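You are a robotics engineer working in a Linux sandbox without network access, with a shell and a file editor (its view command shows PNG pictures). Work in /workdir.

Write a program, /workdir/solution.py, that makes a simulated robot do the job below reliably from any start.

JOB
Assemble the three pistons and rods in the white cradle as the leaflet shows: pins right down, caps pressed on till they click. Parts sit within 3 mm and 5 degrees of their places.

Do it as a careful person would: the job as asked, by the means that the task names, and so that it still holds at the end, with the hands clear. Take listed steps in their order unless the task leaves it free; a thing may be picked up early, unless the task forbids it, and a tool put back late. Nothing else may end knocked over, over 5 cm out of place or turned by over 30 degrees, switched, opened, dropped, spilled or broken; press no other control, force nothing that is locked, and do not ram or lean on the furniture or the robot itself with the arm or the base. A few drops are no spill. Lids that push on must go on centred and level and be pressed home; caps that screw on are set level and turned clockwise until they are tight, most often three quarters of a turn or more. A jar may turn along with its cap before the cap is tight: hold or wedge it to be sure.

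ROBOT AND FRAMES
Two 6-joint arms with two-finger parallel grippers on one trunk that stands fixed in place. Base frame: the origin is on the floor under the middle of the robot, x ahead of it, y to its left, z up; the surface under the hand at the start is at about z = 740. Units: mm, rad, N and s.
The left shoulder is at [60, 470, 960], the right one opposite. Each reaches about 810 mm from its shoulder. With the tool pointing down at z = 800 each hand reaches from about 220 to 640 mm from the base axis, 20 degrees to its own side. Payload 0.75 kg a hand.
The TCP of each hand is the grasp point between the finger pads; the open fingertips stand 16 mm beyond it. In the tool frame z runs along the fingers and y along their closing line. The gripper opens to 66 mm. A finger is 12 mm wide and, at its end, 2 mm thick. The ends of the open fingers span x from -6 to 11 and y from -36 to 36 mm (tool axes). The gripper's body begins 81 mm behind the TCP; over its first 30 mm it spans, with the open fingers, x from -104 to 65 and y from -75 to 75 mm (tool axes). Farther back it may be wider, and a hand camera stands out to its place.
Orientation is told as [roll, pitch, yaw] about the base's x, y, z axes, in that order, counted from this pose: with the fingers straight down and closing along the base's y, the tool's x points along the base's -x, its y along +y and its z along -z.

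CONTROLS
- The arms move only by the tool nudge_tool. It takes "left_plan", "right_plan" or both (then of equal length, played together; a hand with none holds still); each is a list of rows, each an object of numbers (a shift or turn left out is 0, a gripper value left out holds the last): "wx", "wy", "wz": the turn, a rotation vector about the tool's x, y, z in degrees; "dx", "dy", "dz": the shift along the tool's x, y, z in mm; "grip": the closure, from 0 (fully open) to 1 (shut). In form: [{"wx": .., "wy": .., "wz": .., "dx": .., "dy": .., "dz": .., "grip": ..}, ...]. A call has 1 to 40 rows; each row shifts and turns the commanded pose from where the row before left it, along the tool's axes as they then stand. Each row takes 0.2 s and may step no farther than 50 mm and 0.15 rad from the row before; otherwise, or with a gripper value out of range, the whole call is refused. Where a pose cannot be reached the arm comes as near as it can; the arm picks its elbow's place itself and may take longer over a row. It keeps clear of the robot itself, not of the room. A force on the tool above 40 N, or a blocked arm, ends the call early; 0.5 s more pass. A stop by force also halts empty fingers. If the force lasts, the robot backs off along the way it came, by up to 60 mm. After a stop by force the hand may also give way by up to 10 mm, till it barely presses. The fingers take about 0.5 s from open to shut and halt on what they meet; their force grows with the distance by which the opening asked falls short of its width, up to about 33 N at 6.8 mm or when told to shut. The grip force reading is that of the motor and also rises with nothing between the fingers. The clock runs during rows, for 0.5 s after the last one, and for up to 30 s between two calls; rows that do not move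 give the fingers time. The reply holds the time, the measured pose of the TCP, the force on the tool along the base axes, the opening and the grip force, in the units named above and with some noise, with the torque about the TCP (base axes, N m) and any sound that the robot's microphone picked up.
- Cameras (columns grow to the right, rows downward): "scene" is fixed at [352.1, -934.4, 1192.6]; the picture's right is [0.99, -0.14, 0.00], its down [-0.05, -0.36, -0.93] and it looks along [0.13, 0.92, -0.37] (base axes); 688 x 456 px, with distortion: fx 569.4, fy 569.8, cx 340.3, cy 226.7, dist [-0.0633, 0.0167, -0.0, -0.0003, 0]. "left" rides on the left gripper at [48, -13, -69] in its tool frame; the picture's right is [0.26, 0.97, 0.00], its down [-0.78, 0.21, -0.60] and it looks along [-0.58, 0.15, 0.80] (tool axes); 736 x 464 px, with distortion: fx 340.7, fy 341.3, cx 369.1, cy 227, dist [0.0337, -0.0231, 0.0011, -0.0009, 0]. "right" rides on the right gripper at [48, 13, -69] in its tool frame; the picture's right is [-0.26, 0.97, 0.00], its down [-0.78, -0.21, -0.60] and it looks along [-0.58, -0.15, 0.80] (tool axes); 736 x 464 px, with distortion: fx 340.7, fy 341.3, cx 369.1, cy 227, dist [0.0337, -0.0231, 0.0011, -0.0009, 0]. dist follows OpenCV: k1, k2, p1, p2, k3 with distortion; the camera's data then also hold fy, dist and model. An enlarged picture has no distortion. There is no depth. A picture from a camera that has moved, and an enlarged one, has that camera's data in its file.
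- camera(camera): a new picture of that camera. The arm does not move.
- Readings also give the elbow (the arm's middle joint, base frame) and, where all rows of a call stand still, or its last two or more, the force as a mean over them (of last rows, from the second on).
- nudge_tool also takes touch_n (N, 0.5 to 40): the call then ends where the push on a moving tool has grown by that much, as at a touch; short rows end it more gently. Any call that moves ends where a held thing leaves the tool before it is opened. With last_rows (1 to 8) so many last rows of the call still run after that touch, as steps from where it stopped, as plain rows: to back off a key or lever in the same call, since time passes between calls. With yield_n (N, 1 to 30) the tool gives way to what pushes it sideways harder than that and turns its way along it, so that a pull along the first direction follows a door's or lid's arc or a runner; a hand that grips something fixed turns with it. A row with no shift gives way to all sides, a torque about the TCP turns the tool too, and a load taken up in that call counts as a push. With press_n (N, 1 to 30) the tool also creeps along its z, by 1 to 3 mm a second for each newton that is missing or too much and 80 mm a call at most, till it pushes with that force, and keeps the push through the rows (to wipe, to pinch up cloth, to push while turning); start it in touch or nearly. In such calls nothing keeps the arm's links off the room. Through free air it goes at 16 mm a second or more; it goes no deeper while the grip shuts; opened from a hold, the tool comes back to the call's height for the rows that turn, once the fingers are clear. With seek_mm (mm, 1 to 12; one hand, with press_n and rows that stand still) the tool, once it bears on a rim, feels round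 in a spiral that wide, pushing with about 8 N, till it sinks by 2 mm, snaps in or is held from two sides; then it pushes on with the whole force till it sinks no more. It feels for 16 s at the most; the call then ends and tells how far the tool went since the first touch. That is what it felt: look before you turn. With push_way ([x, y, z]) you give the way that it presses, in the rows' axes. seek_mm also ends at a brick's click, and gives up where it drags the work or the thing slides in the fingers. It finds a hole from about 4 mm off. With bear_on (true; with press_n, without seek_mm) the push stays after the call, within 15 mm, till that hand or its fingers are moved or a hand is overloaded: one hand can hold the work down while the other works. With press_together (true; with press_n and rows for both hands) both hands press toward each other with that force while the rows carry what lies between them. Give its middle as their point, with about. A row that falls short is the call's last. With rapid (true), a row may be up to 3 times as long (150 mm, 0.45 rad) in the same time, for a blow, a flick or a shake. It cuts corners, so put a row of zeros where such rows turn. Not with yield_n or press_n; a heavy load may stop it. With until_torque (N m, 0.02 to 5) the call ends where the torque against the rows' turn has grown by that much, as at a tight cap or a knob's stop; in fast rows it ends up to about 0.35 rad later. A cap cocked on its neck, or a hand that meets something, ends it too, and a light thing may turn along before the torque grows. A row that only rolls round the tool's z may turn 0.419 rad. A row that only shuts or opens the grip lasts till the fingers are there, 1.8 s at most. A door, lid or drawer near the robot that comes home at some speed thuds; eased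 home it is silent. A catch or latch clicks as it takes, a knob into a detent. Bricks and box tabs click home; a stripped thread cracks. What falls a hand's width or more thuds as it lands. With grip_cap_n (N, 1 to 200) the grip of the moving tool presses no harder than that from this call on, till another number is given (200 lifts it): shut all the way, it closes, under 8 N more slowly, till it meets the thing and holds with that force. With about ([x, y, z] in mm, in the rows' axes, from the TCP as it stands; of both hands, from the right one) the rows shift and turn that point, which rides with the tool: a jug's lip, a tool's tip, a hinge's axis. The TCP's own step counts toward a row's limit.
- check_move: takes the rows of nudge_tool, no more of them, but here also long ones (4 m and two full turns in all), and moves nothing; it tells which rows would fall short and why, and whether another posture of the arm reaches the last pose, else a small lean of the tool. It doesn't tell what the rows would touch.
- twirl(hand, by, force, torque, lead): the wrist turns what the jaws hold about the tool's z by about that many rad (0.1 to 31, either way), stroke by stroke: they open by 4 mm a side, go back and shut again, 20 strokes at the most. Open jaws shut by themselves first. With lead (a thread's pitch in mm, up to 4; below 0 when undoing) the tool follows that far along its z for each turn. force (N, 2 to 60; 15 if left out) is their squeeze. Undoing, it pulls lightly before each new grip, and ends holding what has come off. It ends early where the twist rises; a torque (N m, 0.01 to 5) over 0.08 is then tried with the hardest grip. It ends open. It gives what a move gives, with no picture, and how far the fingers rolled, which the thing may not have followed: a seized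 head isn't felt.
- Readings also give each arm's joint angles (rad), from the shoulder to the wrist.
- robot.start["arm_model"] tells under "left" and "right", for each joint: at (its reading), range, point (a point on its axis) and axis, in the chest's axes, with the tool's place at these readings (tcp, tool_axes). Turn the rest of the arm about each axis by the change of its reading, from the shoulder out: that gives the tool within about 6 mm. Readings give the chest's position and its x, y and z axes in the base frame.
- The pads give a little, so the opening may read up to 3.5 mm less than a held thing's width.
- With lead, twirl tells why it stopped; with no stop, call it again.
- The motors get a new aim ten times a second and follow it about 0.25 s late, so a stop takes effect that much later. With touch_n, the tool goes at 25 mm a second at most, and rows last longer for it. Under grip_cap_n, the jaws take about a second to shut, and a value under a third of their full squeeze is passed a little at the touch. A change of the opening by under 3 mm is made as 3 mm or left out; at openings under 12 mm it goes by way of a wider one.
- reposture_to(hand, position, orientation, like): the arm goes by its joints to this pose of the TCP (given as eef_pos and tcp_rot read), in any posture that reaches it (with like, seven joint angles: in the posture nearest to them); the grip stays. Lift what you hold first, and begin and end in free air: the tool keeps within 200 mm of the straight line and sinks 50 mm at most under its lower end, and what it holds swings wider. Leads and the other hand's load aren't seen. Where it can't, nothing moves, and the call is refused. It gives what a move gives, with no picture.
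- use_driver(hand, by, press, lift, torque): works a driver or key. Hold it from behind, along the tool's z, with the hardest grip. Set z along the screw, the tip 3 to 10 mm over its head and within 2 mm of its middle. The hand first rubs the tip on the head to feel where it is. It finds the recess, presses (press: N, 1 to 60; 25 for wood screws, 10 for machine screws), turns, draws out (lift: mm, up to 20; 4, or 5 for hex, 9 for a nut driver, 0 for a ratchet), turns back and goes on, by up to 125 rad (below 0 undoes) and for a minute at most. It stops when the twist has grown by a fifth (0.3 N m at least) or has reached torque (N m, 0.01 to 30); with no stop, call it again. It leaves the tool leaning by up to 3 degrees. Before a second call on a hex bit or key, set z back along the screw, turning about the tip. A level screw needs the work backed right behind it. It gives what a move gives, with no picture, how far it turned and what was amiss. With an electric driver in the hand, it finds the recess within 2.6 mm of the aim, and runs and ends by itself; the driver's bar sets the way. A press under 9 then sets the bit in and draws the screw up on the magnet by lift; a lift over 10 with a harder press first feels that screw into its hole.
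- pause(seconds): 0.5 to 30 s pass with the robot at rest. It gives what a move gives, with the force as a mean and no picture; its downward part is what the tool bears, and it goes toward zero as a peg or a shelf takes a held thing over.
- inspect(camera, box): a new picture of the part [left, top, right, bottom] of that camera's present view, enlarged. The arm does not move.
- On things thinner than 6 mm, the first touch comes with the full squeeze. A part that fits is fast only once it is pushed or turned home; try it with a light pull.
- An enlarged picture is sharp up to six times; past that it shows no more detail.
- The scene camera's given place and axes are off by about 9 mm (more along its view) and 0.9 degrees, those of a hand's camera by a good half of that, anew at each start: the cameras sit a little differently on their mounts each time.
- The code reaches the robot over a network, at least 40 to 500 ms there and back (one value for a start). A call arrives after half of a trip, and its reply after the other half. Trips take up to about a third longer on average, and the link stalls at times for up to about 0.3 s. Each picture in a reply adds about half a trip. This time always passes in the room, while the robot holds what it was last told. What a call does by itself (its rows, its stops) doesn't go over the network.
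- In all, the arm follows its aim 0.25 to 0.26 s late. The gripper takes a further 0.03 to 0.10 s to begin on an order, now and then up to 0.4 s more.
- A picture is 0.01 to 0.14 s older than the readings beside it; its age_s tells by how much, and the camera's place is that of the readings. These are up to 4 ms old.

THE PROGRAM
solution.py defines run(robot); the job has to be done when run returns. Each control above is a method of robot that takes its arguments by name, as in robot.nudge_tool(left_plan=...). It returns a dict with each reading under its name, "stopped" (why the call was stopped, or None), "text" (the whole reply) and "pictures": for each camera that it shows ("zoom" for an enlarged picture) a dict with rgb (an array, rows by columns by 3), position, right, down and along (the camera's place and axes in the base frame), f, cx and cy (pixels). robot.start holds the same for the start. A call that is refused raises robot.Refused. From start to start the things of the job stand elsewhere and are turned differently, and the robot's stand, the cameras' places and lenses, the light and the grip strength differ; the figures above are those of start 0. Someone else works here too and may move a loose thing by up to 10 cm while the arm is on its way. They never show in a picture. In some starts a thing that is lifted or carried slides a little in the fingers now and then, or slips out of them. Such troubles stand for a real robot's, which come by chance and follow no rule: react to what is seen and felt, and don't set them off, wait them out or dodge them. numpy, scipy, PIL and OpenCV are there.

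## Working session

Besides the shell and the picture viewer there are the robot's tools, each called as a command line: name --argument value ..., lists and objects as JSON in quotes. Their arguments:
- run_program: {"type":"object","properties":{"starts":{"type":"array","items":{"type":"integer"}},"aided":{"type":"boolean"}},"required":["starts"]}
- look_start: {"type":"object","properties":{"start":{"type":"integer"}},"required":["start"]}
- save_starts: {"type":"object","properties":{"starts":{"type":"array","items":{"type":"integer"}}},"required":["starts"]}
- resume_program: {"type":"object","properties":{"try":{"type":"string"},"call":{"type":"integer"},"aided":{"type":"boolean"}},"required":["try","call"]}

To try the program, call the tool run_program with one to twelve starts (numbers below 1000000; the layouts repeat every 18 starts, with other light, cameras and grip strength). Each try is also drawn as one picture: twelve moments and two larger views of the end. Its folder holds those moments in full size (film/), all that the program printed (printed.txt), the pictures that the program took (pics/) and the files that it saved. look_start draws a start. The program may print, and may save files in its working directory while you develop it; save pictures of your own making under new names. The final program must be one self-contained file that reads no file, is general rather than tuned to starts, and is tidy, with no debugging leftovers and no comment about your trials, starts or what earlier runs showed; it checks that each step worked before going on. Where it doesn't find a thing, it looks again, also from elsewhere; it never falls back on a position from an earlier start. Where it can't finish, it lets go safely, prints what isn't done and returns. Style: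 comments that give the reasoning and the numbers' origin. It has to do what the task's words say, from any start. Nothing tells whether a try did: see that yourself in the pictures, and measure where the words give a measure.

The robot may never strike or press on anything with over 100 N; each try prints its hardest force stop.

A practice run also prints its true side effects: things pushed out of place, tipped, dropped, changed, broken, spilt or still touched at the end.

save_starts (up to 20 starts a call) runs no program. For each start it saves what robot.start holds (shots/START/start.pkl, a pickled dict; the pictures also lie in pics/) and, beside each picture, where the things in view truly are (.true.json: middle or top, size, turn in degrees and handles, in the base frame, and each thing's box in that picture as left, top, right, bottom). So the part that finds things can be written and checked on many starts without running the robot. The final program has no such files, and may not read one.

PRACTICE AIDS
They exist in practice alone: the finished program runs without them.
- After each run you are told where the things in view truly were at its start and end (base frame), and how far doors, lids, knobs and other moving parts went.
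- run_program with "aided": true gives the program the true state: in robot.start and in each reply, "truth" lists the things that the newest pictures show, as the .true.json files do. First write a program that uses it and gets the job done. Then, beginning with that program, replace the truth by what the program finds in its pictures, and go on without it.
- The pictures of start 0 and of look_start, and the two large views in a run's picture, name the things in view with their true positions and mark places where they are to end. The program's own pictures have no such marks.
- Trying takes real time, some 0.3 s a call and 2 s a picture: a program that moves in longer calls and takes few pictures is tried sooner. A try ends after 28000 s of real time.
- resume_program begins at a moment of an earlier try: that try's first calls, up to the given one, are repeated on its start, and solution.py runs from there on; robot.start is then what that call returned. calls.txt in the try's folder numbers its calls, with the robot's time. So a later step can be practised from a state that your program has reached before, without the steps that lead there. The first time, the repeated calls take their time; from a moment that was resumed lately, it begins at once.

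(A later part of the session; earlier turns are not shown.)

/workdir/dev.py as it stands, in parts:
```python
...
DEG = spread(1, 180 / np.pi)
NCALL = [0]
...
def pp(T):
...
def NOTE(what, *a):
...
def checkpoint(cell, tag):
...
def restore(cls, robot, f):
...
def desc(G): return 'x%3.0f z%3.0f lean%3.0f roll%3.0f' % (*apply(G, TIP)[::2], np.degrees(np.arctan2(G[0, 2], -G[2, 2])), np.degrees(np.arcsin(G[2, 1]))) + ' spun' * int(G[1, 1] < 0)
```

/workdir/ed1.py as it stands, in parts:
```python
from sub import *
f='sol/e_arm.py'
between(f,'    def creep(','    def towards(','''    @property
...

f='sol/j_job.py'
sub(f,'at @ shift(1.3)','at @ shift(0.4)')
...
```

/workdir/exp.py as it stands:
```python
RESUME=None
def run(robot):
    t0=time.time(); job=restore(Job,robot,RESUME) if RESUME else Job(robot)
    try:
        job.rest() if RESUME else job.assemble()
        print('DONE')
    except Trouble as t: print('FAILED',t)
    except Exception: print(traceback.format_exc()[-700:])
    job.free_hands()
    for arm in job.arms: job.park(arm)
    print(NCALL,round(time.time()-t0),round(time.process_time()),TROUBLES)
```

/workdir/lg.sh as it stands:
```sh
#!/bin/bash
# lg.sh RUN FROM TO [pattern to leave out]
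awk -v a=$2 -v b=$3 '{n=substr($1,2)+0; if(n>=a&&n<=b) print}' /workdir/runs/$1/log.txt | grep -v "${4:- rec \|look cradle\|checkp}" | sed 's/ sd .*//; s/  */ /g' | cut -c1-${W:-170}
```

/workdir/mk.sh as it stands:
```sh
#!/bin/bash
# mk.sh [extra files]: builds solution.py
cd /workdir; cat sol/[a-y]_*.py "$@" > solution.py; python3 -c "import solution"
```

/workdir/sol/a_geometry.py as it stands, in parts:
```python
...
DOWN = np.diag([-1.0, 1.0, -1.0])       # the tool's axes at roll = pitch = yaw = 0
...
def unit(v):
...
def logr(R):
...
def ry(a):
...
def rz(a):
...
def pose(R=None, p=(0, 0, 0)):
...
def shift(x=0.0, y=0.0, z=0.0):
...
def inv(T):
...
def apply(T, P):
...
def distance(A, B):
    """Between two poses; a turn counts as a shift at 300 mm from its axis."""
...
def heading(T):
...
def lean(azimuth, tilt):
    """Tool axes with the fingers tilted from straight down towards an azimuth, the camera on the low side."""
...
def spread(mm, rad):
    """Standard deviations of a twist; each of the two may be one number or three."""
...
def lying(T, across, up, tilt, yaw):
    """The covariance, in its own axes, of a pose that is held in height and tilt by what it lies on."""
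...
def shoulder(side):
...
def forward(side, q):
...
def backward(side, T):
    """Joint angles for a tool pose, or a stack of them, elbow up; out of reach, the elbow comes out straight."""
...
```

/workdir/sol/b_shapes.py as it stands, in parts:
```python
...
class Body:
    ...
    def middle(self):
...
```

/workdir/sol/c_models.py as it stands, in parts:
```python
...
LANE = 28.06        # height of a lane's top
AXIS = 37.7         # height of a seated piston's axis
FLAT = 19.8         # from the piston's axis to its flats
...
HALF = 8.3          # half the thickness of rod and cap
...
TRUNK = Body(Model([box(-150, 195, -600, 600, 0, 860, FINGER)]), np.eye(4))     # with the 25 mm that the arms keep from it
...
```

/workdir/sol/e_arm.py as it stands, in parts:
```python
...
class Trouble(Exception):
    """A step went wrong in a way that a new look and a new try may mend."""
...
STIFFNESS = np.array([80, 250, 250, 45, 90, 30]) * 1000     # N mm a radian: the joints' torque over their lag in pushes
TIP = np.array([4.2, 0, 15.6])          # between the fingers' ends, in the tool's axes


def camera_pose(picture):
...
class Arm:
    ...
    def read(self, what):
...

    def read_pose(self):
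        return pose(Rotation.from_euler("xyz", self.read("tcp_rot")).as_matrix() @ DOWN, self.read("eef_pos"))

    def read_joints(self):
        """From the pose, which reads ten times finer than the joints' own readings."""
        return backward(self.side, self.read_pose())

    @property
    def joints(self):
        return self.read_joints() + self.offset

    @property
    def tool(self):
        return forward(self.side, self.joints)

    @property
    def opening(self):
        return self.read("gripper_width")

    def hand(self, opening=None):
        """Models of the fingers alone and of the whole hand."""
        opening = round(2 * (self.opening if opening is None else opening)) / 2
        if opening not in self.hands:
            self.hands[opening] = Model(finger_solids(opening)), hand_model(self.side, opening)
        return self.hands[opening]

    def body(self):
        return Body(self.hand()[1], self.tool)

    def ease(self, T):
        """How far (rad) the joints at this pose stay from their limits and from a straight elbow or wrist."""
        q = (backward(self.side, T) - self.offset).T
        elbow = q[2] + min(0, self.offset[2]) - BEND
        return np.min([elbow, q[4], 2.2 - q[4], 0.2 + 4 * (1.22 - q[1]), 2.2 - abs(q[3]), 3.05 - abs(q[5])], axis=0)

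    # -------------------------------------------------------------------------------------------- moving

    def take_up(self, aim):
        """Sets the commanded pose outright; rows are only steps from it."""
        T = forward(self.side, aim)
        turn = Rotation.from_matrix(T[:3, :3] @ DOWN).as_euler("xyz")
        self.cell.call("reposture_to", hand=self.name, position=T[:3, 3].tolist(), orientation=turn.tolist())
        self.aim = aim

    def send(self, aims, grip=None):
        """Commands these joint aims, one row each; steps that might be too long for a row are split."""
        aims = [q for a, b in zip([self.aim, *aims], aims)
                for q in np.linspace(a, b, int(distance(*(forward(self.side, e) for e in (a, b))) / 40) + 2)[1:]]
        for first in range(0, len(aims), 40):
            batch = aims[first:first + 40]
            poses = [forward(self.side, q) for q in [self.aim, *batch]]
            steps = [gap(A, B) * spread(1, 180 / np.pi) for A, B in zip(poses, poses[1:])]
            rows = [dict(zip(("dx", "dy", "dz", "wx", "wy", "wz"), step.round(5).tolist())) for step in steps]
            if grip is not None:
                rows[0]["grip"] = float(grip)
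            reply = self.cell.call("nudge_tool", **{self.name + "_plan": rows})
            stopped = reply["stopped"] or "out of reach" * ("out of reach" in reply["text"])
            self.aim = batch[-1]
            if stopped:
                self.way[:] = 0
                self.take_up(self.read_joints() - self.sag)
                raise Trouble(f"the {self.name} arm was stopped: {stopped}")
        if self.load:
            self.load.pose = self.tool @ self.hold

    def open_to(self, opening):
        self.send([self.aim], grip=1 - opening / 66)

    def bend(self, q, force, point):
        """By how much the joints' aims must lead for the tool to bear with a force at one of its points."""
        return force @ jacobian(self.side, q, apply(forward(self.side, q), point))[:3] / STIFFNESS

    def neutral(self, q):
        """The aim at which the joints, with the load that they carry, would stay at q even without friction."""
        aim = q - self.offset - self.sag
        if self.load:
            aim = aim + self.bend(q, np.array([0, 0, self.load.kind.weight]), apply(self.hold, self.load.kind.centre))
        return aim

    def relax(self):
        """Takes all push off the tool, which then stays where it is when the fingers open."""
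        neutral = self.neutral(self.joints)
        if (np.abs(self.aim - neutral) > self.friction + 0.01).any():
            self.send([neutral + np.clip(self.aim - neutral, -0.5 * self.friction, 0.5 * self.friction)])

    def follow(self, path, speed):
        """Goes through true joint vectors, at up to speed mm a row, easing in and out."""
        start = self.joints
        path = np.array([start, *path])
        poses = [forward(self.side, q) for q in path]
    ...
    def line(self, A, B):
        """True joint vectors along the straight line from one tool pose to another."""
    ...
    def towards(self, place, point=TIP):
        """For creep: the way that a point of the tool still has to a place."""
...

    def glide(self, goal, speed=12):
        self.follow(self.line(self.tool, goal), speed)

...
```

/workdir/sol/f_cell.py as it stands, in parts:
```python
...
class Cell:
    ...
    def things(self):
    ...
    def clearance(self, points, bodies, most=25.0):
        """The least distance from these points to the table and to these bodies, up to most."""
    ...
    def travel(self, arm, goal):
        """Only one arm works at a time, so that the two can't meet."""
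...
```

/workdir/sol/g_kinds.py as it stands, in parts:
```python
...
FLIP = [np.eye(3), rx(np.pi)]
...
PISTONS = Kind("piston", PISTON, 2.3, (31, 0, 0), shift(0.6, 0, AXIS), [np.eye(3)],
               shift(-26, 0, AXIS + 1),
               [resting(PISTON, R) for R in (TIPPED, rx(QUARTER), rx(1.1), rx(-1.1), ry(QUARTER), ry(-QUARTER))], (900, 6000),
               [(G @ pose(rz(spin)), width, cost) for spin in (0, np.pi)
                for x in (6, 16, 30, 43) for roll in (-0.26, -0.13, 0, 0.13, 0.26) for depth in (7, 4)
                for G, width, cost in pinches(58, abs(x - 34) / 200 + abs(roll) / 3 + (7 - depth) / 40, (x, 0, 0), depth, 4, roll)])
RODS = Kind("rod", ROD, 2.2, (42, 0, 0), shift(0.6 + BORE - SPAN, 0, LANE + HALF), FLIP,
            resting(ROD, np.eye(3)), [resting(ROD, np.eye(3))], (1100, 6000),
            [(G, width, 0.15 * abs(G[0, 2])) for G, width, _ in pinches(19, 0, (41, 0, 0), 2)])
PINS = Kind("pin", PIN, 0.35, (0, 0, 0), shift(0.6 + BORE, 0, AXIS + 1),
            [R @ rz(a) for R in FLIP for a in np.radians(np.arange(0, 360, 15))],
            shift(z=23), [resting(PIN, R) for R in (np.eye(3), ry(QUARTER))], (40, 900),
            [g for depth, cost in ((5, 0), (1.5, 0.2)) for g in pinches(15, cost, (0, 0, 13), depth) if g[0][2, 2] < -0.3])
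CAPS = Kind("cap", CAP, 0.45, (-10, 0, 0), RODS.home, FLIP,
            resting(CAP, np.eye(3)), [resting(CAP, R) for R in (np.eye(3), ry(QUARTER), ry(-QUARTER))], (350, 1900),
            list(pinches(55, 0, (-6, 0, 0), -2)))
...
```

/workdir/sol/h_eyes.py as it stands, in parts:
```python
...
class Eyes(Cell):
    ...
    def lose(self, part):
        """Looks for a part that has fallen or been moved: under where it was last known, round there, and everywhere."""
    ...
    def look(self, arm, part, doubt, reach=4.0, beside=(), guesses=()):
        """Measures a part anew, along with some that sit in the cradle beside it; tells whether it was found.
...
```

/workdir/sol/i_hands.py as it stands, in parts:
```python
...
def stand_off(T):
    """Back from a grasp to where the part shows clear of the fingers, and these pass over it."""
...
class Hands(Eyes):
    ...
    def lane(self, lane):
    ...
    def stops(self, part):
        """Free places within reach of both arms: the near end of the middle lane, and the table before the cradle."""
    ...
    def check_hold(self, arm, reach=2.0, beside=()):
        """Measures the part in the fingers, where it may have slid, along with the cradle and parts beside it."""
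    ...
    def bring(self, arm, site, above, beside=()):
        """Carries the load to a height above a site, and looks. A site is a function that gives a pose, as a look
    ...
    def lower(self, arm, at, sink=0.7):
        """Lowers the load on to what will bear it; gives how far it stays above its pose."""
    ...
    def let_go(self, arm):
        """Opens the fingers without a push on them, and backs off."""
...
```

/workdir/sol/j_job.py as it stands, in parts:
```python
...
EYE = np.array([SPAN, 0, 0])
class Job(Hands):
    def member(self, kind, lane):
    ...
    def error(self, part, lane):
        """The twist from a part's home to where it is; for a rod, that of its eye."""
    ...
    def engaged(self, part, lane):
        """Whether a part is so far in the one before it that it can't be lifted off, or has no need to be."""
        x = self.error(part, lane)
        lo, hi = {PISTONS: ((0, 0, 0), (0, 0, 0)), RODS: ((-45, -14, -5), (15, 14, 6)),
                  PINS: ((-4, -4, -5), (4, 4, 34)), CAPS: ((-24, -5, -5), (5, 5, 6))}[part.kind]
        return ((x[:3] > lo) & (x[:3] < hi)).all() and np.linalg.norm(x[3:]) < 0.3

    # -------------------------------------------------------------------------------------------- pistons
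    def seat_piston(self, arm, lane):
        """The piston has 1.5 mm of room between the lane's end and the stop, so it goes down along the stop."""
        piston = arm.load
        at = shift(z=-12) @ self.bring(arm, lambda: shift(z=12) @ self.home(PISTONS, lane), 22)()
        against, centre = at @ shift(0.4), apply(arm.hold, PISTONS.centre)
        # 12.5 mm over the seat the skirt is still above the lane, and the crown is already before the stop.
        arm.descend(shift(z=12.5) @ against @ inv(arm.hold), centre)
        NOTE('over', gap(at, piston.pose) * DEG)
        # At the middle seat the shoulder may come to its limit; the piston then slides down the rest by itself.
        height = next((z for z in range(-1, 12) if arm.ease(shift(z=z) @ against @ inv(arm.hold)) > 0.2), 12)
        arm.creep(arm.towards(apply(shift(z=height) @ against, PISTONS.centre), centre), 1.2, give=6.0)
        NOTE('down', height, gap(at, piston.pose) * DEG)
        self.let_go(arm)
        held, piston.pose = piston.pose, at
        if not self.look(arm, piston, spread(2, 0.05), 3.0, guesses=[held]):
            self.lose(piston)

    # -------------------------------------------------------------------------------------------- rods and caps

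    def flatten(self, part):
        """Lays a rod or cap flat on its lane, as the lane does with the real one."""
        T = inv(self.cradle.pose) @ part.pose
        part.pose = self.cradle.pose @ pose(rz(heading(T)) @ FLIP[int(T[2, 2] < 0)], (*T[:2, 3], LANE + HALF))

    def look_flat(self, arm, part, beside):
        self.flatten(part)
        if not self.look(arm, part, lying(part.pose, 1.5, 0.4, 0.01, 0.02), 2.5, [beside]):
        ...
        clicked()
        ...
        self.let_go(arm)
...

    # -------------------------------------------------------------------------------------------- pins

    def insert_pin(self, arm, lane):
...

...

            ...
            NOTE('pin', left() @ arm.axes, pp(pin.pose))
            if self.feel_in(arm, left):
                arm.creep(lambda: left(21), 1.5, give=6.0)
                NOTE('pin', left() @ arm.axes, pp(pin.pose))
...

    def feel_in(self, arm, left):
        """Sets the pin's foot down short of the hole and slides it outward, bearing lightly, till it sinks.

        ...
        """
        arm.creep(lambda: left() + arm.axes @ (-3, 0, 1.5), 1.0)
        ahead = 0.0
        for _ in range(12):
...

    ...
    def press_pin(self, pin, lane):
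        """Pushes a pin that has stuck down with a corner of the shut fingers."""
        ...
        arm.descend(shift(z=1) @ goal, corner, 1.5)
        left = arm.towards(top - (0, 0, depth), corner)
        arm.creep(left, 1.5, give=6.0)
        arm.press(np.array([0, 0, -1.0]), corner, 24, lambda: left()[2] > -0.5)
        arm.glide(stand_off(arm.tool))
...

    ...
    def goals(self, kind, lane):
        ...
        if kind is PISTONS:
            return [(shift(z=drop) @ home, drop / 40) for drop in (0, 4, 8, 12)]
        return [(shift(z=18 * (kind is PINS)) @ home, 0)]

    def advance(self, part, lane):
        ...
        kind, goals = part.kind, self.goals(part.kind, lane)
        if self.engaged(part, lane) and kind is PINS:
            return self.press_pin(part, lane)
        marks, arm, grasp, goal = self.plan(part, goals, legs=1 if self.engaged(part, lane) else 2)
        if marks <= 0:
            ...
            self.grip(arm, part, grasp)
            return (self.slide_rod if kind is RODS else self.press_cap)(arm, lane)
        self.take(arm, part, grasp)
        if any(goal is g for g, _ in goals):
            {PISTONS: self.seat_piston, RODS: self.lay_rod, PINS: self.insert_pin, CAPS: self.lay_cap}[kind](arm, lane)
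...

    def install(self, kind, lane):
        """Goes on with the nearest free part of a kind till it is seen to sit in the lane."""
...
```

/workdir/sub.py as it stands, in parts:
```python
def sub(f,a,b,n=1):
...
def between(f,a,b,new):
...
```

View /tmp/m.png

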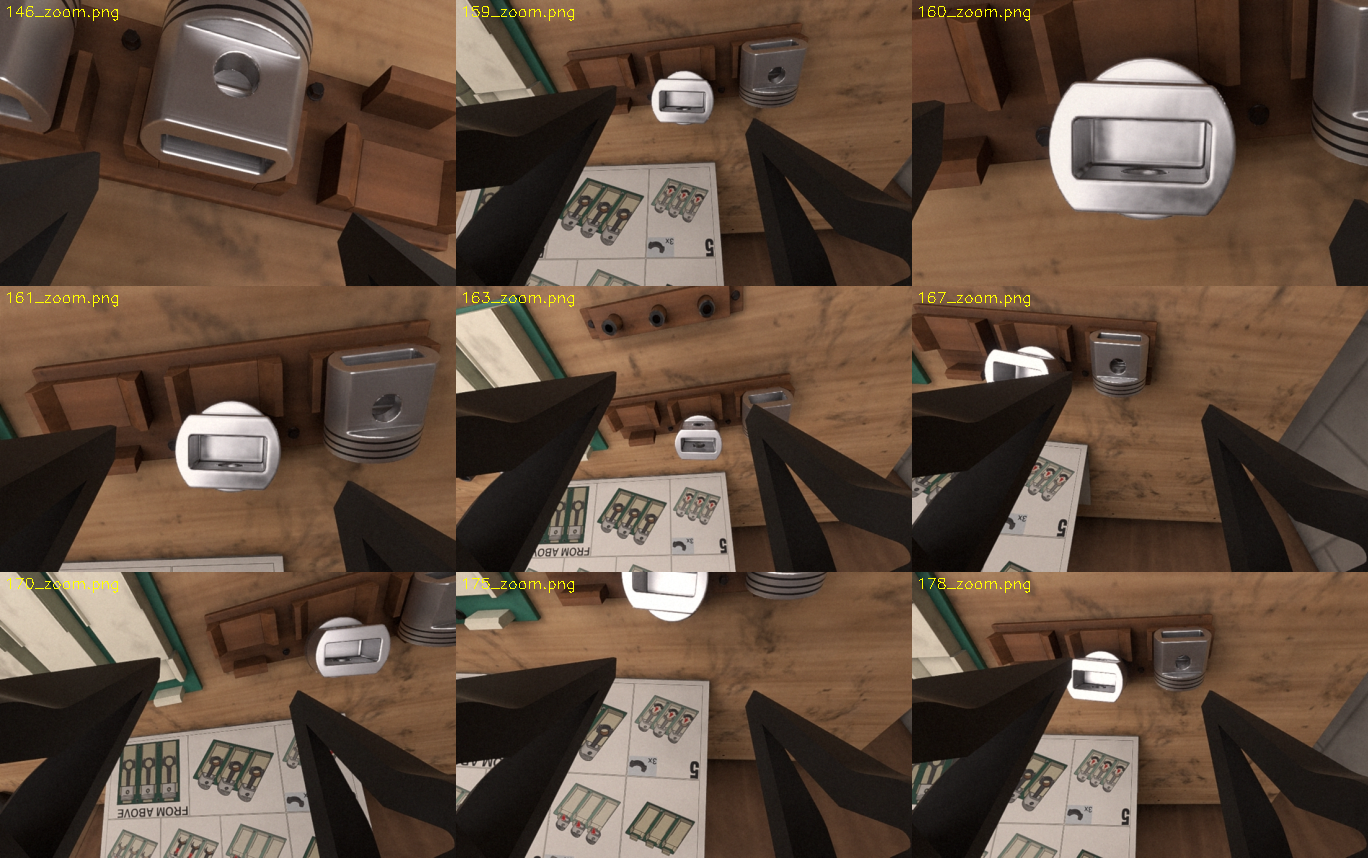

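View /tmp/m2.png

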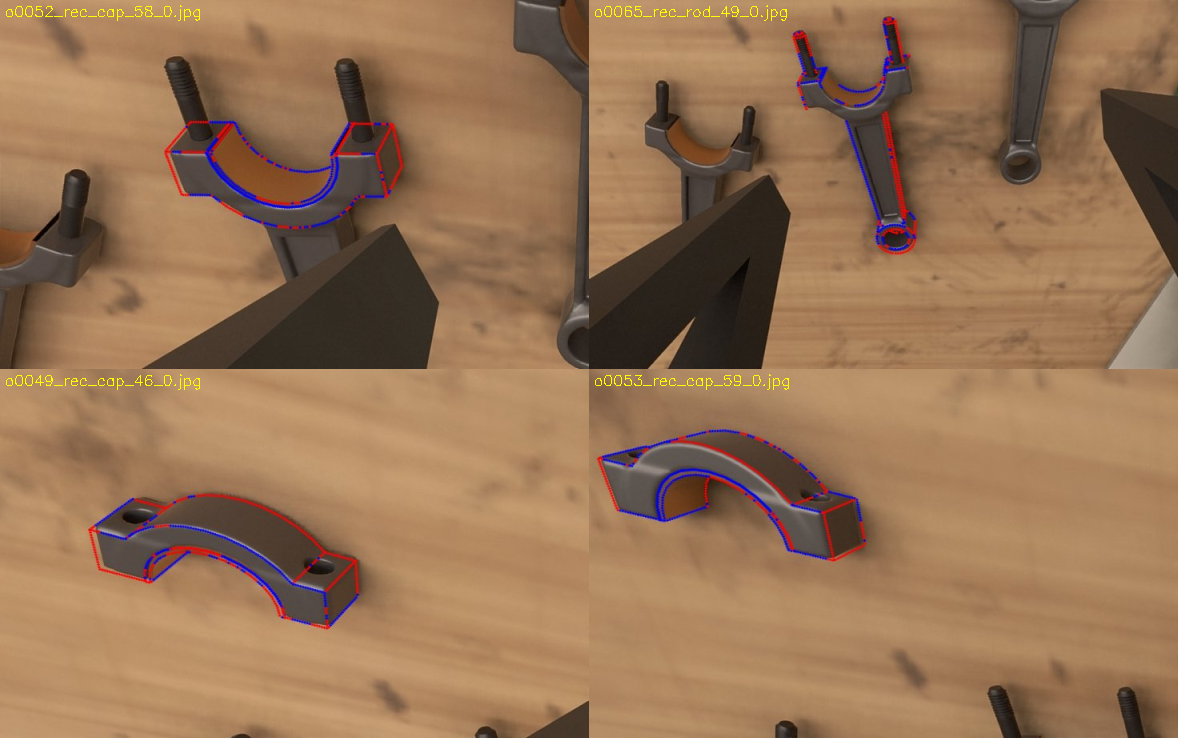

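```bash
cd /workdir && cp -r sol sol_bak3 && cat sub.py && cat > ed4.py <<'EOF'
from sub import *
f='sol/e_arm.py'
between(f,'''    @property
    def axes(self):''','''    def glide(self''','''    @property
    def axes(self):
        """Outward along the arm, to the left of that, and up."""
        return rz(-self.side * self.joints[0])

    def step(self, by, turn=0.0, point=TIP):
        """Shifts the command along those axes, and turns it about the upright through a point of the tool.

        Where the waist has to turn back, most of its play is added.
        """
        T = forward(self.side, self.aim)
        pivot = shift(*apply(T, point))
        T = shift(*self.axes @ by) @ pivot @ pose(rz(turn)) @ inv(pivot) @ T
        waist = backward(self.side, T)[0] - self.aim[0]
        way = np.sign(waist) if abs(waist) > 0.0005 else self.way[0]
        play = 0.75 * (way - self.way[0]) * self.friction[0] * np.linalg.norm(self.tool[:3, 3] - shoulder(self.side))
        self.way[0] = way
        self.send([backward(self.side, shift(*self.axes @ (0, -self.side * play, 0)) @ T)])

    def creep(self, goal, point=TIP, within=0.8, give=8.0, swing=0.03):
        """Takes a point of the tool straight to where a pose has it, in checked steps of 3 mm; gives what is left.

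        The commanded turn takes effect in steps of about 8 mrad, which shake the fingers by a millimetre or two, so
        the heading is mended only where it is off by more than swing. The move ends early when the command has run
        ahead by give mm, which means that the tool touches something.
        """
        def left():
            return (apply(goal, point) - apply(self.tool, point)) @ axes

        axes = self.axes
        whole, ahead = left(), np.zeros(3)
        for _ in range(int(np.linalg.norm(whole) / 3) + 8):
            before = left()
            beyond = max(0, before @ unit(whole) - 3)
            miss = before - beyond * unit(whole)
            # Shoulder and elbow have 20 and 6 mm of play at the fingers: turning them back does more harm than good.
            way = np.sign([whole[0] + 3, -self.side * self.way[0], whole[2] - 3])
            due = (miss * way > within * np.array([0.5, 0.5, 1.2])) | (np.abs(miss) > (2.5, 1.2 * within, 4))
            due[:2] &= np.linalg.norm(miss[:2]) > within
            step, turn = due * miss * (1.0 if beyond else 0.7), logr((goal @ inv(self.tool))[:3, :3])[2]
            turn *= 0.7 * (abs(turn) > (swing if beyond else 2 * swing))
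            # A lead counts by the push that it makes, and the waist is the softest joint by far.
            if not (due.any() or turn) or ahead * (1.3, 0.6, 1) @ unit(step) > give:
                break
            self.step(step, turn, point)
            ahead += step - before + left()
            NOTE('  creep', step, round(1000 * turn), left() @ axes.T, round(1000 * logr((goal @ inv(self.tool))[:3, :3])[2]), ahead, ((self.aim - self.read_joints()) * 1000).round())
        return axes @ left()

    def descend(self, goal, point=TIP, within=0.8, give=8.0):
        """Comes down on a pose steeply from the near side, so that no joint has to turn back on the last stretch."""
        axes = rz(-self.side * backward(self.side, goal)[0])
        side = np.sign((self.tool[:3, 3] - goal[:3, 3]) @ axes[:, 1] + 1e-9)
        far, near = (shift(*axes @ (-r, t * side, z)) @ goal for r, t, z in ((8, 6, 18), (3, 2.5, 9)))
        self.follow(self.line(self.tool, far) + self.line(far, near), 12)
        return self.creep(goal, point, within, give)

    def press(self, way, point, most, done):
        """Pushes along a way, harder by 2 N at each step, till the function done says so or the force is reached.

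        The waist is several times softer at the fingers than the other joints, so merely aiming beyond the work
        would push askew: each joint's aim leads by what its own share of the force takes.
        """
        start = self.tool
        for force in np.arange(2, most + 1, 2):
            if done():
                break
            gone = (apply(self.tool, point) - apply(start, point)) @ way
            q = backward(self.side, shift(*way * gone) @ start)
            self.send([self.neutral(q) + self.bend(q, force * way, point)])
            NOTE('press', force, 'gone', apply(self.tool, point) - apply(start, point), 'F', self.read('ft_force'), 'dq', ((self.aim - self.read_joints()) * 1000).round(), self.cell.heard)
        self.way[:] = 0
        self.relax()

''')
f='sol/j_job.py'
sub(f,"arm.creep(arm.towards(apply(shift(z=height) @ against, PISTONS.centre), centre), 1.2, give=6.0)","arm.creep(shift(z=height) @ against @ inv(arm.hold), centre, 1.2, 6.0)")
between(f,'''    def flatten(self, part):''','''    # -------------------------------------------------------------------------------------------- pins''','''    def skimming(self, arm, at):
        """The tool pose that holds the load at a pose on a lane, barely clear of it."""
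        return shift(z=0.4) @ min(at @ arm.load.kind.turns, key=lambda T: distance(T, arm.load.pose)) @ inv(arm.hold)

    def slide(self, arm, at, point=(0, 0, 0), within=0.8):
        """Slides the load along its lane; gives how far a point of it ends from its place.

        The lane's lips leave 1.2 mm on either side, which over a rod's length is 11 mrad.
        """
        return np.linalg.norm(arm.creep(self.skimming(arm, at), apply(arm.hold, point), within, 12.0, 0.007)[:2])

    def look_flat(self, arm, part, beside):
        """Measures a rod or cap that has been left on a lane."""
        held, T = part.pose, inv(self.cradle.pose) @ part.pose
        part.pose = self.cradle.pose @ pose(rz(heading(T)) @ FLIP[int(T[2, 2] < 0)], (*T[:2, 3], LANE + HALF))
        if not self.look(arm, part, lying(part.pose, 1.5, 0.8, 0.02, 0.02), 2.5, [beside], [held]):
            self.lose(part)

    def lay_rod(self, arm, lane):
        """42 mm back, the eye is 8 mm clear of the piston's skirt."""
        self.lower(arm, self.bring(arm, lambda: self.lane(lane) @ RODS.home @ shift(-42), 22)(), 0)
        self.slide_rod(arm, lane)

    def slide_rod(self, arm, lane):
        rod, piston = arm.load, self.member(PISTONS, lane)
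        for _ in range(3):
            if self.error(rod, lane)[0] > -18:      # the arm needs a run-up to take up its joints' play
                arm.glide(self.skimming(arm, self.home(RODS, lane) @ shift(-24)))
            self.slide(arm, self.home(RODS, lane) @ shift(-11), EYE, 1.5)
            self.check_hold(arm, beside=[piston])
            NOTE('rod0', self.error(rod, lane) * DEG)
            miss = self.slide(arm, self.home(RODS, lane) @ shift(-0.2), EYE)
            NOTE('rod', self.error(rod, lane) * DEG)
            if miss < 1.3:
                break
        self.let_go(arm)
        self.look_flat(arm, rod, piston)

    def lay_cap(self, arm, lane):
        """Slides the cap most of the way on the studs, which it meets 22 mm from its place."""
        cap, rod = arm.load, self.member(RODS, lane)
        self.lower(arm, self.bring(arm, lambda: self.lane(lane) @ CAPS.home @ shift(-40), 22)(), 0)
        for _ in range(3):
            self.slide(arm, self.home(CAPS, lane) @ shift(-31), within=1.5)
            self.check_hold(arm, beside=[rod])
            NOTE('cap0', self.error(cap, lane) * DEG)
            miss = self.slide(arm, self.home(CAPS, lane) @ shift(-6), within=1.2)
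            NOTE('cap', self.error(cap, lane) * DEG)
            if miss < 10:
                break
            arm.glide(self.skimming(arm, self.lane(lane) @ CAPS.home @ shift(-40)))
        self.let_go(arm)
        self.look_flat(arm, cap, rod)

    def press_cap(self, cap, lane):
        """Pushes on the cap's round back with the fingers' ends, 20 mm apart so that they can't slip off sideways.

        The push goes through rod, pin and piston into the cradle's stop, and a little down, which keeps the rod
        between the lips. The arm on the lane's side has the shorter lever for it.
        """
        def clicked():
            cap.clicked |= "snap" in self.heard or "click" in self.heard
            return cap.clicked

        def behind(x):
            home = self.home(CAPS, lane)
            R = lean(heading(home), 0.8)
            return pose(R, apply(home, (x - 21.2, 0, 1.5)) - R @ corner)

        rod, corner = self.member(RODS, lane), np.array([-0.7, 0, TIP[2]])
        arm = self.arms[int(cap.middle[1] < 0)]
        self.travel(arm, stand_off(behind(-10)))
        if not self.look(arm, cap, spread(2, 0.04), 3.0, [rod]):
            return self.lose(cap)
        arm.open_to(20)
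        arm.descend(behind(self.error(cap, lane)[0] - 5), corner, 1.5)
        self.heard = ""
        NOTE('cap1', arm.creep(behind(0), corner, 1.5, 10.0, 0.015))
        try:
            arm.press(unit(self.home(CAPS, lane)[:3, 0] - (0, 0, 0.15)), corner, 30, clicked)
        finally:
            clicked()
            arm.glide(stand_off(shift(-5) @ arm.tool), 15)
            arm.open_to(66)
        self.look_flat(arm, cap, rod)

''')
sub(f,"arm.creep(lambda: left(21), 1.5, give=6.0)","arm.creep(shift(*left(21)) @ arm.tool, apply(arm.hold, foot), 1.5, 6.0)")
sub(f,"""            if self.feel_in(arm, left):""","""            arm.creep(shift(*left() + arm.axes @ (-3, 0, 1.5)) @ arm.tool, apply(arm.hold, foot), 1.0)
            if self.feel_in(arm, left):""")
sub(f,"""        arm.creep(lambda: left() + arm.axes @ (-3, 0, 1.5), 1.0)
""","")
sub(f,"""        left = arm.towards(top - (0, 0, depth), corner)
        arm.creep(left, 1.5, give=6.0)
        arm.press(np.array([0, 0, -1.0]), corner, 24, lambda: left()[2] > -0.5)""","""        arm.creep(shift(z=-depth) @ goal, corner, 1.5, 6.0)
        arm.press(np.array([0, 0, -1.0]), corner, 28, lambda: apply(arm.tool, corner)[2] < top[2] - depth + 0.5)""")
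sub(f,"""RODS: ((-45, -14, -5), (15, 14, 6)),
                  PINS: ((-4, -4, -5), (4, 4, 34)), CAPS: ((-24, -5, -5), (5, 5, 6))}""","""RODS: ((-45, -14, -5), (15, 14, 8)),
                  PINS: ((-4, -4, -5), (4, 4, 34)), CAPS: ((-19, -12, -5), (5, 12, 14))}""")
EOF
python3 ed4.py && ./mk.sh dev.py exp.py && ls runs/035_start{22,25,28,33,30,21}/ck_*
```

```text
def sub(f,a,b,n=1):
    s=open(f).read(); assert s.count(a)>=1,(f,a); open(f,'w').write(s.replace(a,b) if n==0 else s.replace(a,b,n))
def between(f,a,b,new):
    s=open(f).read(); i=s.index(a); j=s.index(b,i) if b else len(s); open(f,'w').write(s[:i]+new+s[j:])
runs/035_start21/ck_0067_survey.pkl
runs/035_start21/ck_0122_piston0.pkl
runs/035_start21/ck_0154_piston1.pkl
runs/035_start21/ck_0210_piston-1.pkl
runs/035_start21/ck_0268_rod1.pkl
runs/035_start21/ck_0305_rod-1.pkl
runs/035_start21/ck_0344_rod0.pkl
runs/035_start21/ck_0445_pin1.pkl
runs/035_start21/ck_0512_pin-1.pkl
runs/035_start21/ck_0554_pin0.pkl
runs/035_start21/ck_0652_cap1.pkl
runs/035_start21/ck_0760_cap-1.pkl
runs/035_start21/ck_0824_cap0.pkl
runs/035_start22/ck_0068_survey.pkl
runs/035_start22/ck_0121_piston0.pkl
runs/035_start22/ck_0149_piston1.pkl
runs/035_start22/ck_0199_piston-1.pkl
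runs/035_start22/ck_0268_rod1.pkl
runs/035_start22/ck_0303_rod-1.pkl
runs/035_start22/ck_0366_rod0.pkl
runs/035_start22/ck_0404_pin1.pkl
runs/035_start22/ck_0470_pin-1.pkl
runs/035_start22/ck_0541_pin0.pkl
runs/035_start22/ck_0690_cap1.pkl
runs/035_start25/ck_0065_survey.pkl
runs/035_start25/ck_0122_piston0.pkl
runs/035_start25/ck_0149_piston1.pkl
runs/035_start25/ck_0204_piston-1.pkl
runs/035_start25/ck_0270_rod1.pkl
runs/035_start28/ck_0081_survey.pkl
runs/035_start28/ck_0133_piston0.pkl
runs/035_start28/ck_0163_piston1.pkl
runs/035_start28/ck_0217_piston-1.pkl
runs/035_start28/ck_0287_rod1.pkl
runs/035_start30/ck_0066_survey.pkl
runs/035_start33/ck_0065_survey.pkl
runs/035_start33/ck_0120_piston0.pkl
runs/035_start33/ck_0152_piston1.pkl
runs/035_start33/ck_0213_piston-1.pkl
runs/035_start33/ck_0284_rod1.pkl
runs/035_start33/ck_0321_rod-1.pkl
runs/035_start33/ck_0380_rod0.pkl
runs/035_start33/ck_0422_pin1.pkl
runs/035_start33/ck_0485_pin-1.pkl
runs/035_start33/ck_0627_pin0.pkl
runs/035_start33/ck_0708_cap1.pkl
runs/035_start33/ck_0758_cap-1.pkl
```

```bash
cd /workdir && cat sim.py t22.py; W=200 ./lg.sh 035_start30 60 200 " rec \|look cradle\|checkp\|creep" | head -40
```

```text
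import solution as S, pickle, time, numpy as np
from solution import *
L=pickle.load(open('/workdir/layouts.pkl','rb'))
class R: start=pickle.load(open('/workdir/shots/0/start.pkl','rb'))
S.log=lambda *a: None
def make(s):
    cell=restore(Job,R,'/workdir/runs/023_start0/ck_0069_survey.pkl'); o,yaw,T=L[s]
    for a in cell.arms: a.offset=np.zeros(6)
    cell.place_cradle(pose(rz(yaw),(*o,TABLE))); cell.parts=[]; cell.racks=[]
    for t in T:
        k={'piston':PISTONS,'connecting rod':RODS,'gudgeon pin':PINS,'big-end cap':CAPS}.get(t['name'])
        if k:
            P=pose(rz(np.radians(t['yaw']+90)),t['centre'])@shift(*-k.model.middle); cell.parts.append(Part(k,P))
            if k is PISTONS: cell.racks.append(Body(PISTON_RACK,P))
            if k is PINS: cell.racks.append(Body(PIN_RACK,P))
    return cell
from sim import *
for s in range(18):
    cell=make(s); line='%2d'%s
    for kind,lanes in ((PISTONS,(0,1,-1)),(RODS,(1,-1,0)),(PINS,(1,-1,0)),(CAPS,(1,-1,0))):
      ps=sorted([p for p in cell.parts if p.kind is kind],key=lambda p:abs(p.middle[1])); line+=' |'
      for part,lane in zip(ps,lanes):
        line+=' '
        for _ in range(2):
            goals=cell.goals(kind,lane); m,arm,g,goal=cell.plan(part,goals); line+='%s%02d/%s,'%(arm.name[0].upper() if arm else '?',m*100,desc(g[0]).split('lean')[1][:3].strip() if g else '')
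            part.pose=goal
            if any(goal is q for q,_ in goals): break
        part.pose=cell.home(kind,lane); part.lane=lane
    print(line)
[66] sits piston 0 [-22.92 210.95 0.05 -0.03 -0.32 0.12]
[66] plan piston 0 0.16 left x 41 z -3 lean 24 roll 0 spun [-157.2 0. 47.3] [ 0. -14.7 0. ]
[68] look piston share 0.81 shown 1029 [578.8 222.1 779.2] [-0.1 -0.5 4.3] moved [ 2.38 0.17 -0.35 -0.02 -0.22 0.03]
[72] at grasp [ 0.36 0.82 -0.8 ] [-0. 0.82 -0.91 0.04 -0.17 -0.23]
[73] shut 57.3 [ 0.31 0.86 -0.64 0.1 -0.17 -0.12]
[75] look piston share 0.76 shown 851 [580.5 221.3 816.2] [ 0.3 -0.6 4.7] moved [ 0.16 0.12 1.09 0.44 -0.17 -0. ]
[75] hold [30.2 -0. 9.1] [179.5 -23.8 0.2]
[78] look piston share 0.79 shown 1709 [457.8 -1.5 817. ] [ -1.2 -15.1 4. ] moved [-0.04 -0.22 -0.27 -1.03 -0.36 -0.2 ]
[78] hold [30.1 -0.5 8.7] [-179.7 -23.5 0. ]
[85] lowered [ 1.96 -2.37 1.32 -0.94 -0.36 -0.11]
[89] look piston share 0.80 shown 2055 [456.9 -0.9 788.5] [ -0.1 -15.3 3.7] moved [-0.73 -2.38 -0.4 -0.26 -0.61 -0.51]
[89] sits piston 0 [-158.48 -3.13 8.53 -0.47 -15.33 -0.63]
[92] TROUBLE no hand can take the piston where it lies
[92] sits piston 0 [-160.56 -4.71 7.86 -0.22 -14.62 -0.52]
[96] TROUBLE no hand can take the piston where it lies
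[96] sits piston 0 [-159.64 -2.77 7.74 -0.27 -14.64 -0.95]
[100] TROUBLE no hand can take the piston where it lies
[100] sits piston 0 [-160.41 -4.45 8.05 -0.2 -14.61 -0.48]
[104] TROUBLE no hand can take the piston where it lies
[104] sits piston 0 [-160.15 -2.79 7.69 -0.24 -14.58 -0.9 ]
[108] TROUBLE no hand can take the piston where it lies
[108] sits piston 0 [-159.32 -5.02 7.97 -0.22 -14.58 -0.71]
[112] TROUBLE no hand can take the piston where it lies
[112] sits piston 0 [-160.02 -3.03 7.79 -0.2 -14.55 -0.78]
[116] TROUBLE no hand can take the piston where it lies
[116] sits piston 0 [-160.39 -4.58 7.99 -0.29 -14.62 -0.69]
[120] TROUBLE no hand can take the piston where it lies
[120] sits piston 0 [-159.53 -2.81 7.59 -0.23 -14.6 -0.81]
[124] TROUBLE no hand can take the piston where it lies
[124] sits piston 0 [-160.17 -4.47 7.93 -0.16 -14.66 -0.2 ]
[128] TROUBLE no hand can take the piston where it lies
[128] sits piston 0 [-159.68 -2.84 7.67 -0.25 -14.6 -0.82]
[132] TROUBLE no hand can take the piston where it lies
```

```bash
cd /workdir && cat > t30.py <<'EOF'
from sim import *
cell=restore(Job,R,'/workdir/runs/035_start30/ck_0066_survey.pkl')
print(pp(cell.cradle.pose),[(a.offset*1000).round() for a in cell.arms])
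part=min([p for p in cell.parts if p.kind is PISTONS],key=lambda p:p.middle[1])
stop=cell.stops(part)[0]
bodies=[b for b in cell.things() if b is not part]
for drop in (4,8,12,16,20):
  goal=shift(z=drop)@cell.home(PISTONS,0)
  for arm in cell.arms:
    rows=[]
    for G,w,c in PISTONS.grasps:
        e=arm.ease(goal@G)
        if e>0.2 and (goal@G)[2,2]<-0.1:
            room=cell.clearance(apply(goal@G,arm.hand(66)[1].skin),bodies)
            r2=cell.clearance(apply(stop@G,arm.hand(66)[1].skin),bodies)
            r3=cell.clearance(apply(stand_off(stop@G),arm.hand(66)[1].skin),[TRUNK])
            if room>0: rows.append((min(room,r2,r3),'%s ease %.2f room %.1f | stop ease %.2f room %.1f %.1f'%(desc(G),e,room,arm.ease(stop@G),r2,r3)))
    print(drop,arm.name,len(rows))
    for r in sorted(rows,reverse=True)[:4]: print('   ',r[1])
EOF
python3 t30.py; python3 -c "
import pickle,numpy as np
L=pickle.load(open('layouts.pkl','rb'))
for s in range(18): print(s,np.round(L[s][0]),round(np.degrees(L[s][1]),1),end=' | ')"
```

```text
[614.1  13.  741.7] [0.  0.  4.2] [array([-15., -14.,  13.,  62., -32., -14.]), array([-35.,  -5.,   1.,  71.,  25.,  -5.])]
4 left 0
4 right 0
8 left 0
8 right 0
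12 left 1
    x  9 z -2 lean 53 roll-15 ease 0.21 room 6.1 | stop ease 0.49 room 2.8 13.0
12 right 0
16 left 4
    x  9 z -2 lean 53 roll-15 ease 0.25 room 10.1 | stop ease 0.49 room 2.8 13.0
    x  9 z -3 lean 49 roll-15 ease 0.23 room 10.1 | stop ease 0.55 room 2.7 25.0
    x  9 z -2 lean 57 roll-15 ease 0.23 room 10.2 | stop ease 0.44 room 2.9 -0.8
    x 15 z  3 lean 49 roll 15 spun ease 0.23 room 3.3 | stop ease 0.55 room -7.1 18.4
16 right 0
20 left 6
    x  9 z -2 lean 53 roll-15 ease 0.28 room 14.1 | stop ease 0.49 room 2.8 13.0
    x  9 z -3 lean 49 roll-15 ease 0.26 room 14.1 | stop ease 0.55 room 2.7 25.0
    x 12 z -4 lean 53 roll-15 ease 0.21 room 12.4 | stop ease 0.49 room 1.6 13.0
    x  9 z -2 lean 57 roll-15 ease 0.26 room 14.2 | stop ease 0.44 room 2.9 -0.8
20 right 0
0 [610.  36.] 7.0 | 1 [609. -37.] 1.0 | 2 [609. -36.] 2.0 | 3 [601. -15.] 4.0 | 4 [619. -14.] 5.0 | 5 [602. -26.] 2.0 | 6 [609.  15.] 6.0 | 7 [600.  -2.] 4.0 | 8 [615. -26.] 3.0 | 9 [600.  15.] 6.0 | 10 [609.  15.] 6.0 | 11 [617. -43.] 0.0 | 12 [610.  20.] 5.0 | 13 [612. -22.] 1.0 | 14 [608.  -8.] 5.0 | 15 [598. -16.] 3.0 | 16 [612. -26.] 0.0 | 17 [600. -39.] 0.0 | 
```

```bash
cd /workdir && cat > ed5.py <<'EOF'
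from sub import *
f='sol/j_job.py'
sub(f,"""{PISTONS: ((0, 0, 0), (0, 0, 0)), RODS""","""{PISTONS: ((-30, -6, 1), (6, 6, 16)), RODS""")
sub(f,"""np.linalg.norm(x[3:]) < 0.3
""","""np.linalg.norm(x[3:] * (1, 0.6, 1)) < 0.25
""")
sub(f,"""            return [(shift(z=drop) @ home, drop / 40) for drop in (0, 4, 8, 12)]
""","""            return ([(shift(z=drop) @ home, drop / 40) for drop in (0, 4, 8)]
                    + [(home @ shift(-short, 0, LANE + FLAT - AXIS), 0.3 + short / 200) for short in (12, 22)])
""")
sub(f,"""        if self.engaged(part, lane) and kind is PINS:
            return self.press_pin(part, lane)
""","""        if self.engaged(part, lane) and kind is not RODS:
            return {PISTONS: self.push_piston, PINS: self.press_pin, CAPS: self.press_cap}[kind](part, lane)
""")
sub(f,"""            return (self.slide_rod if kind is RODS else self.press_cap)(arm, lane)""","""            return self.slide_rod(arm, lane)""")
sub(f,"""        if any(goal is g for g, _ in goals):""","""        if np.linalg.norm((goal - self.home(kind, lane))[:2, 3]) < 8:""")
sub(f,"""    # -------------------------------------------------------------------------------------------- rods and caps
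""",'''    def push_piston(self, piston, lane):
        """Pushes on a piston that lies short of its seat, so low that the fingers pass into its pocket as it drops."""
        def behind():
            return apply(self.home(PISTONS, lane), (min(0, self.error(piston, lane)[0]) - 5, 0, LANE + 8 - AXIS))

        checkpoint(self, 'push')
        arm, R = self.pointer(behind(), apply(self.lane(lane), (5, 0, LANE + 8)), 0)
        self.travel(arm, stand_off(pose(R, behind() - R @ CORNER)))
        if not self.look(arm, piston, spread(2, 0.04), 3.0):
            return self.lose(piston)
        arm.open_to(0)
        arm.descend(pose(R, behind() - R @ CORNER), CORNER, 1.2)
        NOTE('pushed', arm.creep(pose(R, apply(self.lane(lane), (3, 0, LANE + 7)) - R @ CORNER), CORNER, 1.2, 12.0))
        arm.glide(stand_off(arm.tool), 15)
        arm.open_to(66)
        self.look_piston(arm, piston, lane)

    def look_piston(self, arm, piston, lane):
        held, piston.pose = piston.pose, self.home(PISTONS, lane)
        perched = piston.pose @ shift(32, 0, -FLAT) @ pose(ry(0.26)) @ shift(-32, 0, FLAT)
        if not self.look(arm, piston, spread(2, 0.05), 3.0, guesses=[held, perched]):
            self.lose(piston)

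    def pointer(self, first, last, opening):
        """The arm and the tool's axes for taking the corner of the fingers from one place to another, as nearly in
        line with the lanes as the arm reaches with ease."""
        best = 0.0, None, None
        for arm, turn, tilt in itertools.product(self.arms, np.arange(0, 0.8, 0.1), np.arange(0.5, 0.95, 0.05)):
            R = lean(heading(self.cradle.pose) - turn * arm.side, tilt)
            A, B = (pose(R, place - R @ CORNER) for place in (first, last))
            marks = min(arm.ease(A), arm.ease(B), 0.8) - 0.5 * turn - 0.3 * abs(tilt - 0.8) - abs(first[1] - 470 * arm.side) / 2000
            skin = arm.hand(opening)[1].skin
            if marks > best[0] and self.clearance(apply(B, skin[skin[:, 2] < -20]), self.things()) > 4:
                best = marks, arm, R
        if best[1] is None:
            raise Trouble("no hand can push there")
        NOTE('pointer', best[0], best[1].name, pp(pose(best[2] @ DOWN)))
        return best[1:]

    # -------------------------------------------------------------------------------------------- rods and caps
''')
sub(f,"""        held, piston.pose = piston.pose, at
        if not self.look(arm, piston, spread(2, 0.05), 3.0, guesses=[held]):
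            self.lose(piston)
""","""        self.look_piston(arm, piston, lane)
""")
sub('sol/e_arm.py',"""# between the fingers' ends, in the tool's axes
""","""# between the fingers' ends, in the tool's axes
CORNER = np.array([-0.7, 0, 15.6])      # of their ends, the one that leads when the camera is on the low side
""")
EOF
python3 ed5.py && cat > exp2.py <<'EOF'
RESUME='/workdir/runs/035_start30/ck_0066_survey.pkl'
def run(robot):
    t0=time.time(); job=restore(Job,robot,RESUME)
    try: print(job.install(PISTONS,0))
    except Exception: print(traceback.format_exc()[-700:])
    print(NCALL,round(time.time()-t0),round(time.process_time()),TROUBLES)
EOF
./mk.sh dev.py exp2.py && sed -i 's/if any(goal is q for q,_ in goals): break/if any(goal is q for q,_ in goals):\n                line+="s"*int(kind is PISTONS and (inv(cell.cradle.pose)@goal)[0,3]<-5); break/' t22.py && timeout 550 python3 t22.py
```

```text
 0 | L42/24,L63/41, L94/28, L57/16,R85/56, | R66/25,L103/170, R98/155, R53/150,L79/135, | L107/-40, L70/-50,R106/55, L95/50, | R70/160,L107/155, R106/20, R91/140,
 1 | L48/36,R72/52, L58/44, L64/28,R104/40, | R65/15,L97/30, R102/15, R64/15,R97/150, | L105/60, L71/-35,R107/-35, L63/-35,R95/50, | R68/170,L103/150, R108/10, R69/5,R108/30,
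 2 | L45/36,R68/41, L60/44, L66/28,R104/40, | R65/5,L97/30, R102/15, R93/30, | L105/60, L71/-35,R107/-35, L63/-35,R95/50, | R67/5,L101/145, R105/0, R96/15,
 3 | L44/28,R66/48, L81/32, L66/24,R104/40, | R66/15,L99/20, R101/20, R70/30, | L107/-50, L71/-45,R107/40, L63/-45,R95/50, | R70/170,L105/150, R106/5, R96/20,
 4 | L33/36,R50/41,s L73/40, L64/20,R96/40, | R65/25,L98/25, R100/20, R57/25,R86/140, | L106/60, L71/-45,R106/45, L61/-45,R92/55, | R67/165,L101/145, R105/10, R97/160,
 5 | L45/32,R68/41, L70/36, L66/24,R104/40, | R66/5,L99/25, R102/15, R79/30, | L107/60, L71/-50,R107/-35, L63/-50,R95/50, | R70/15,L105/150, R105/0, R91/20,
 6 | L31/24,L47/41,s L89/28, L61/20,R92/52, | R62/30,L97/150, R99/25, R48/30,R72/130, | L107/-45, L70/-50,R106/-45, L87/60, | R69/15,L107/150, R106/15, R63/30,
 7 | L36/24,R54/52,s L87/28, L67/20,R103/40, | R64/25,L96/150, R100/15, R68/45, | L107/-45, L71/-50,R107/-40, L83/65, | R70/170,L107/150, R106/10, R74/150,
 8 | L43/36,R64/41, L62/44, L65/28,R104/40, | R65/25,L97/30, R101/15, R61/20,R92/145, | L106/60, L71/-35,R107/-40, L63/-35,R95/50, | R67/10,L101/145, R106/10, R65/5,R107/150,
 9 | L37/44,s L94/28, L64/16,R96/40, | R65/25,L97/155, R100/20, R53/25,R80/135, | L107/45, L71/-50,R106/-45, L93/55, | R71/30,L107/150, R107/15, R103/145,
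10 | L31/24,L47/41,s L89/28, L61/20,R92/52, | R64/155,L97/150, R99/25, R68/50, | L107/-45, L70/-50,R106/-45, L87/60, | R70/165,L107/150, R105/10, R62/25,
11 | L45/36,R68/48, L47/32,L71/56, L64/24,R104/40, | R64/20,L96/30, R102/15, R64/20,R96/150, | L95/50, L71/40,R107/-35, L63/40,R95/50, | R67/10,L101/145, R105/0, R86/165,
12 | L33/44,s L88/28, L61/16,R92/60, | R62/30,L97/155, R99/155, R38/50, | L107/45, L70/-50,R106/50, L93/55, | R70/20,L107/30, R105/15, R69/5,L104/30,
13 | L38/28,R58/41, L65/40, L67/24,R104/40, | R65/5,L98/30, R101/20, R61/20,R92/145, | L107/60, L71/-50,R107/-40, L63/-50,R95/50, | L105/150, R106/10, R104/160,
14 | L36/28,R54/48,s L77/36, L66/24,R103/40, | R66/170,L99/20, R100/20, R61/20,R92/145, | L107/55, L71/-45,R106/-40, L63/-45,R94/50, | R70/170,L105/150, R105/10, R90/20,
15 | L45/28,R68/48, L81/32, L66/20,R104/40, | R66/10,L100/20, R102/15, R64/20,R96/150, | L107/-50, L71/-50,R107/40, L63/-50,R95/50, | R70/10,L106/150, R107/10, R81/165,
16 | L41/28,R62/41, L64/40, L67/24,R104/40, | R65/25,L98/30, R101/15, R61/20,R92/145, | L107/60, L71/-50,R107/-40, L63/-50,R95/50, | L107/30, R107/10, R77/20,
17 | L51/32,R77/40, L66/40, L66/28,R105/36, | R65/15,L98/30, R103/10, R92/30, | L106/60, L71/-50,R107/35, L70/-50,R105/60, | R70/5,L105/150, R107/5, R69/5,R108/30,
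```

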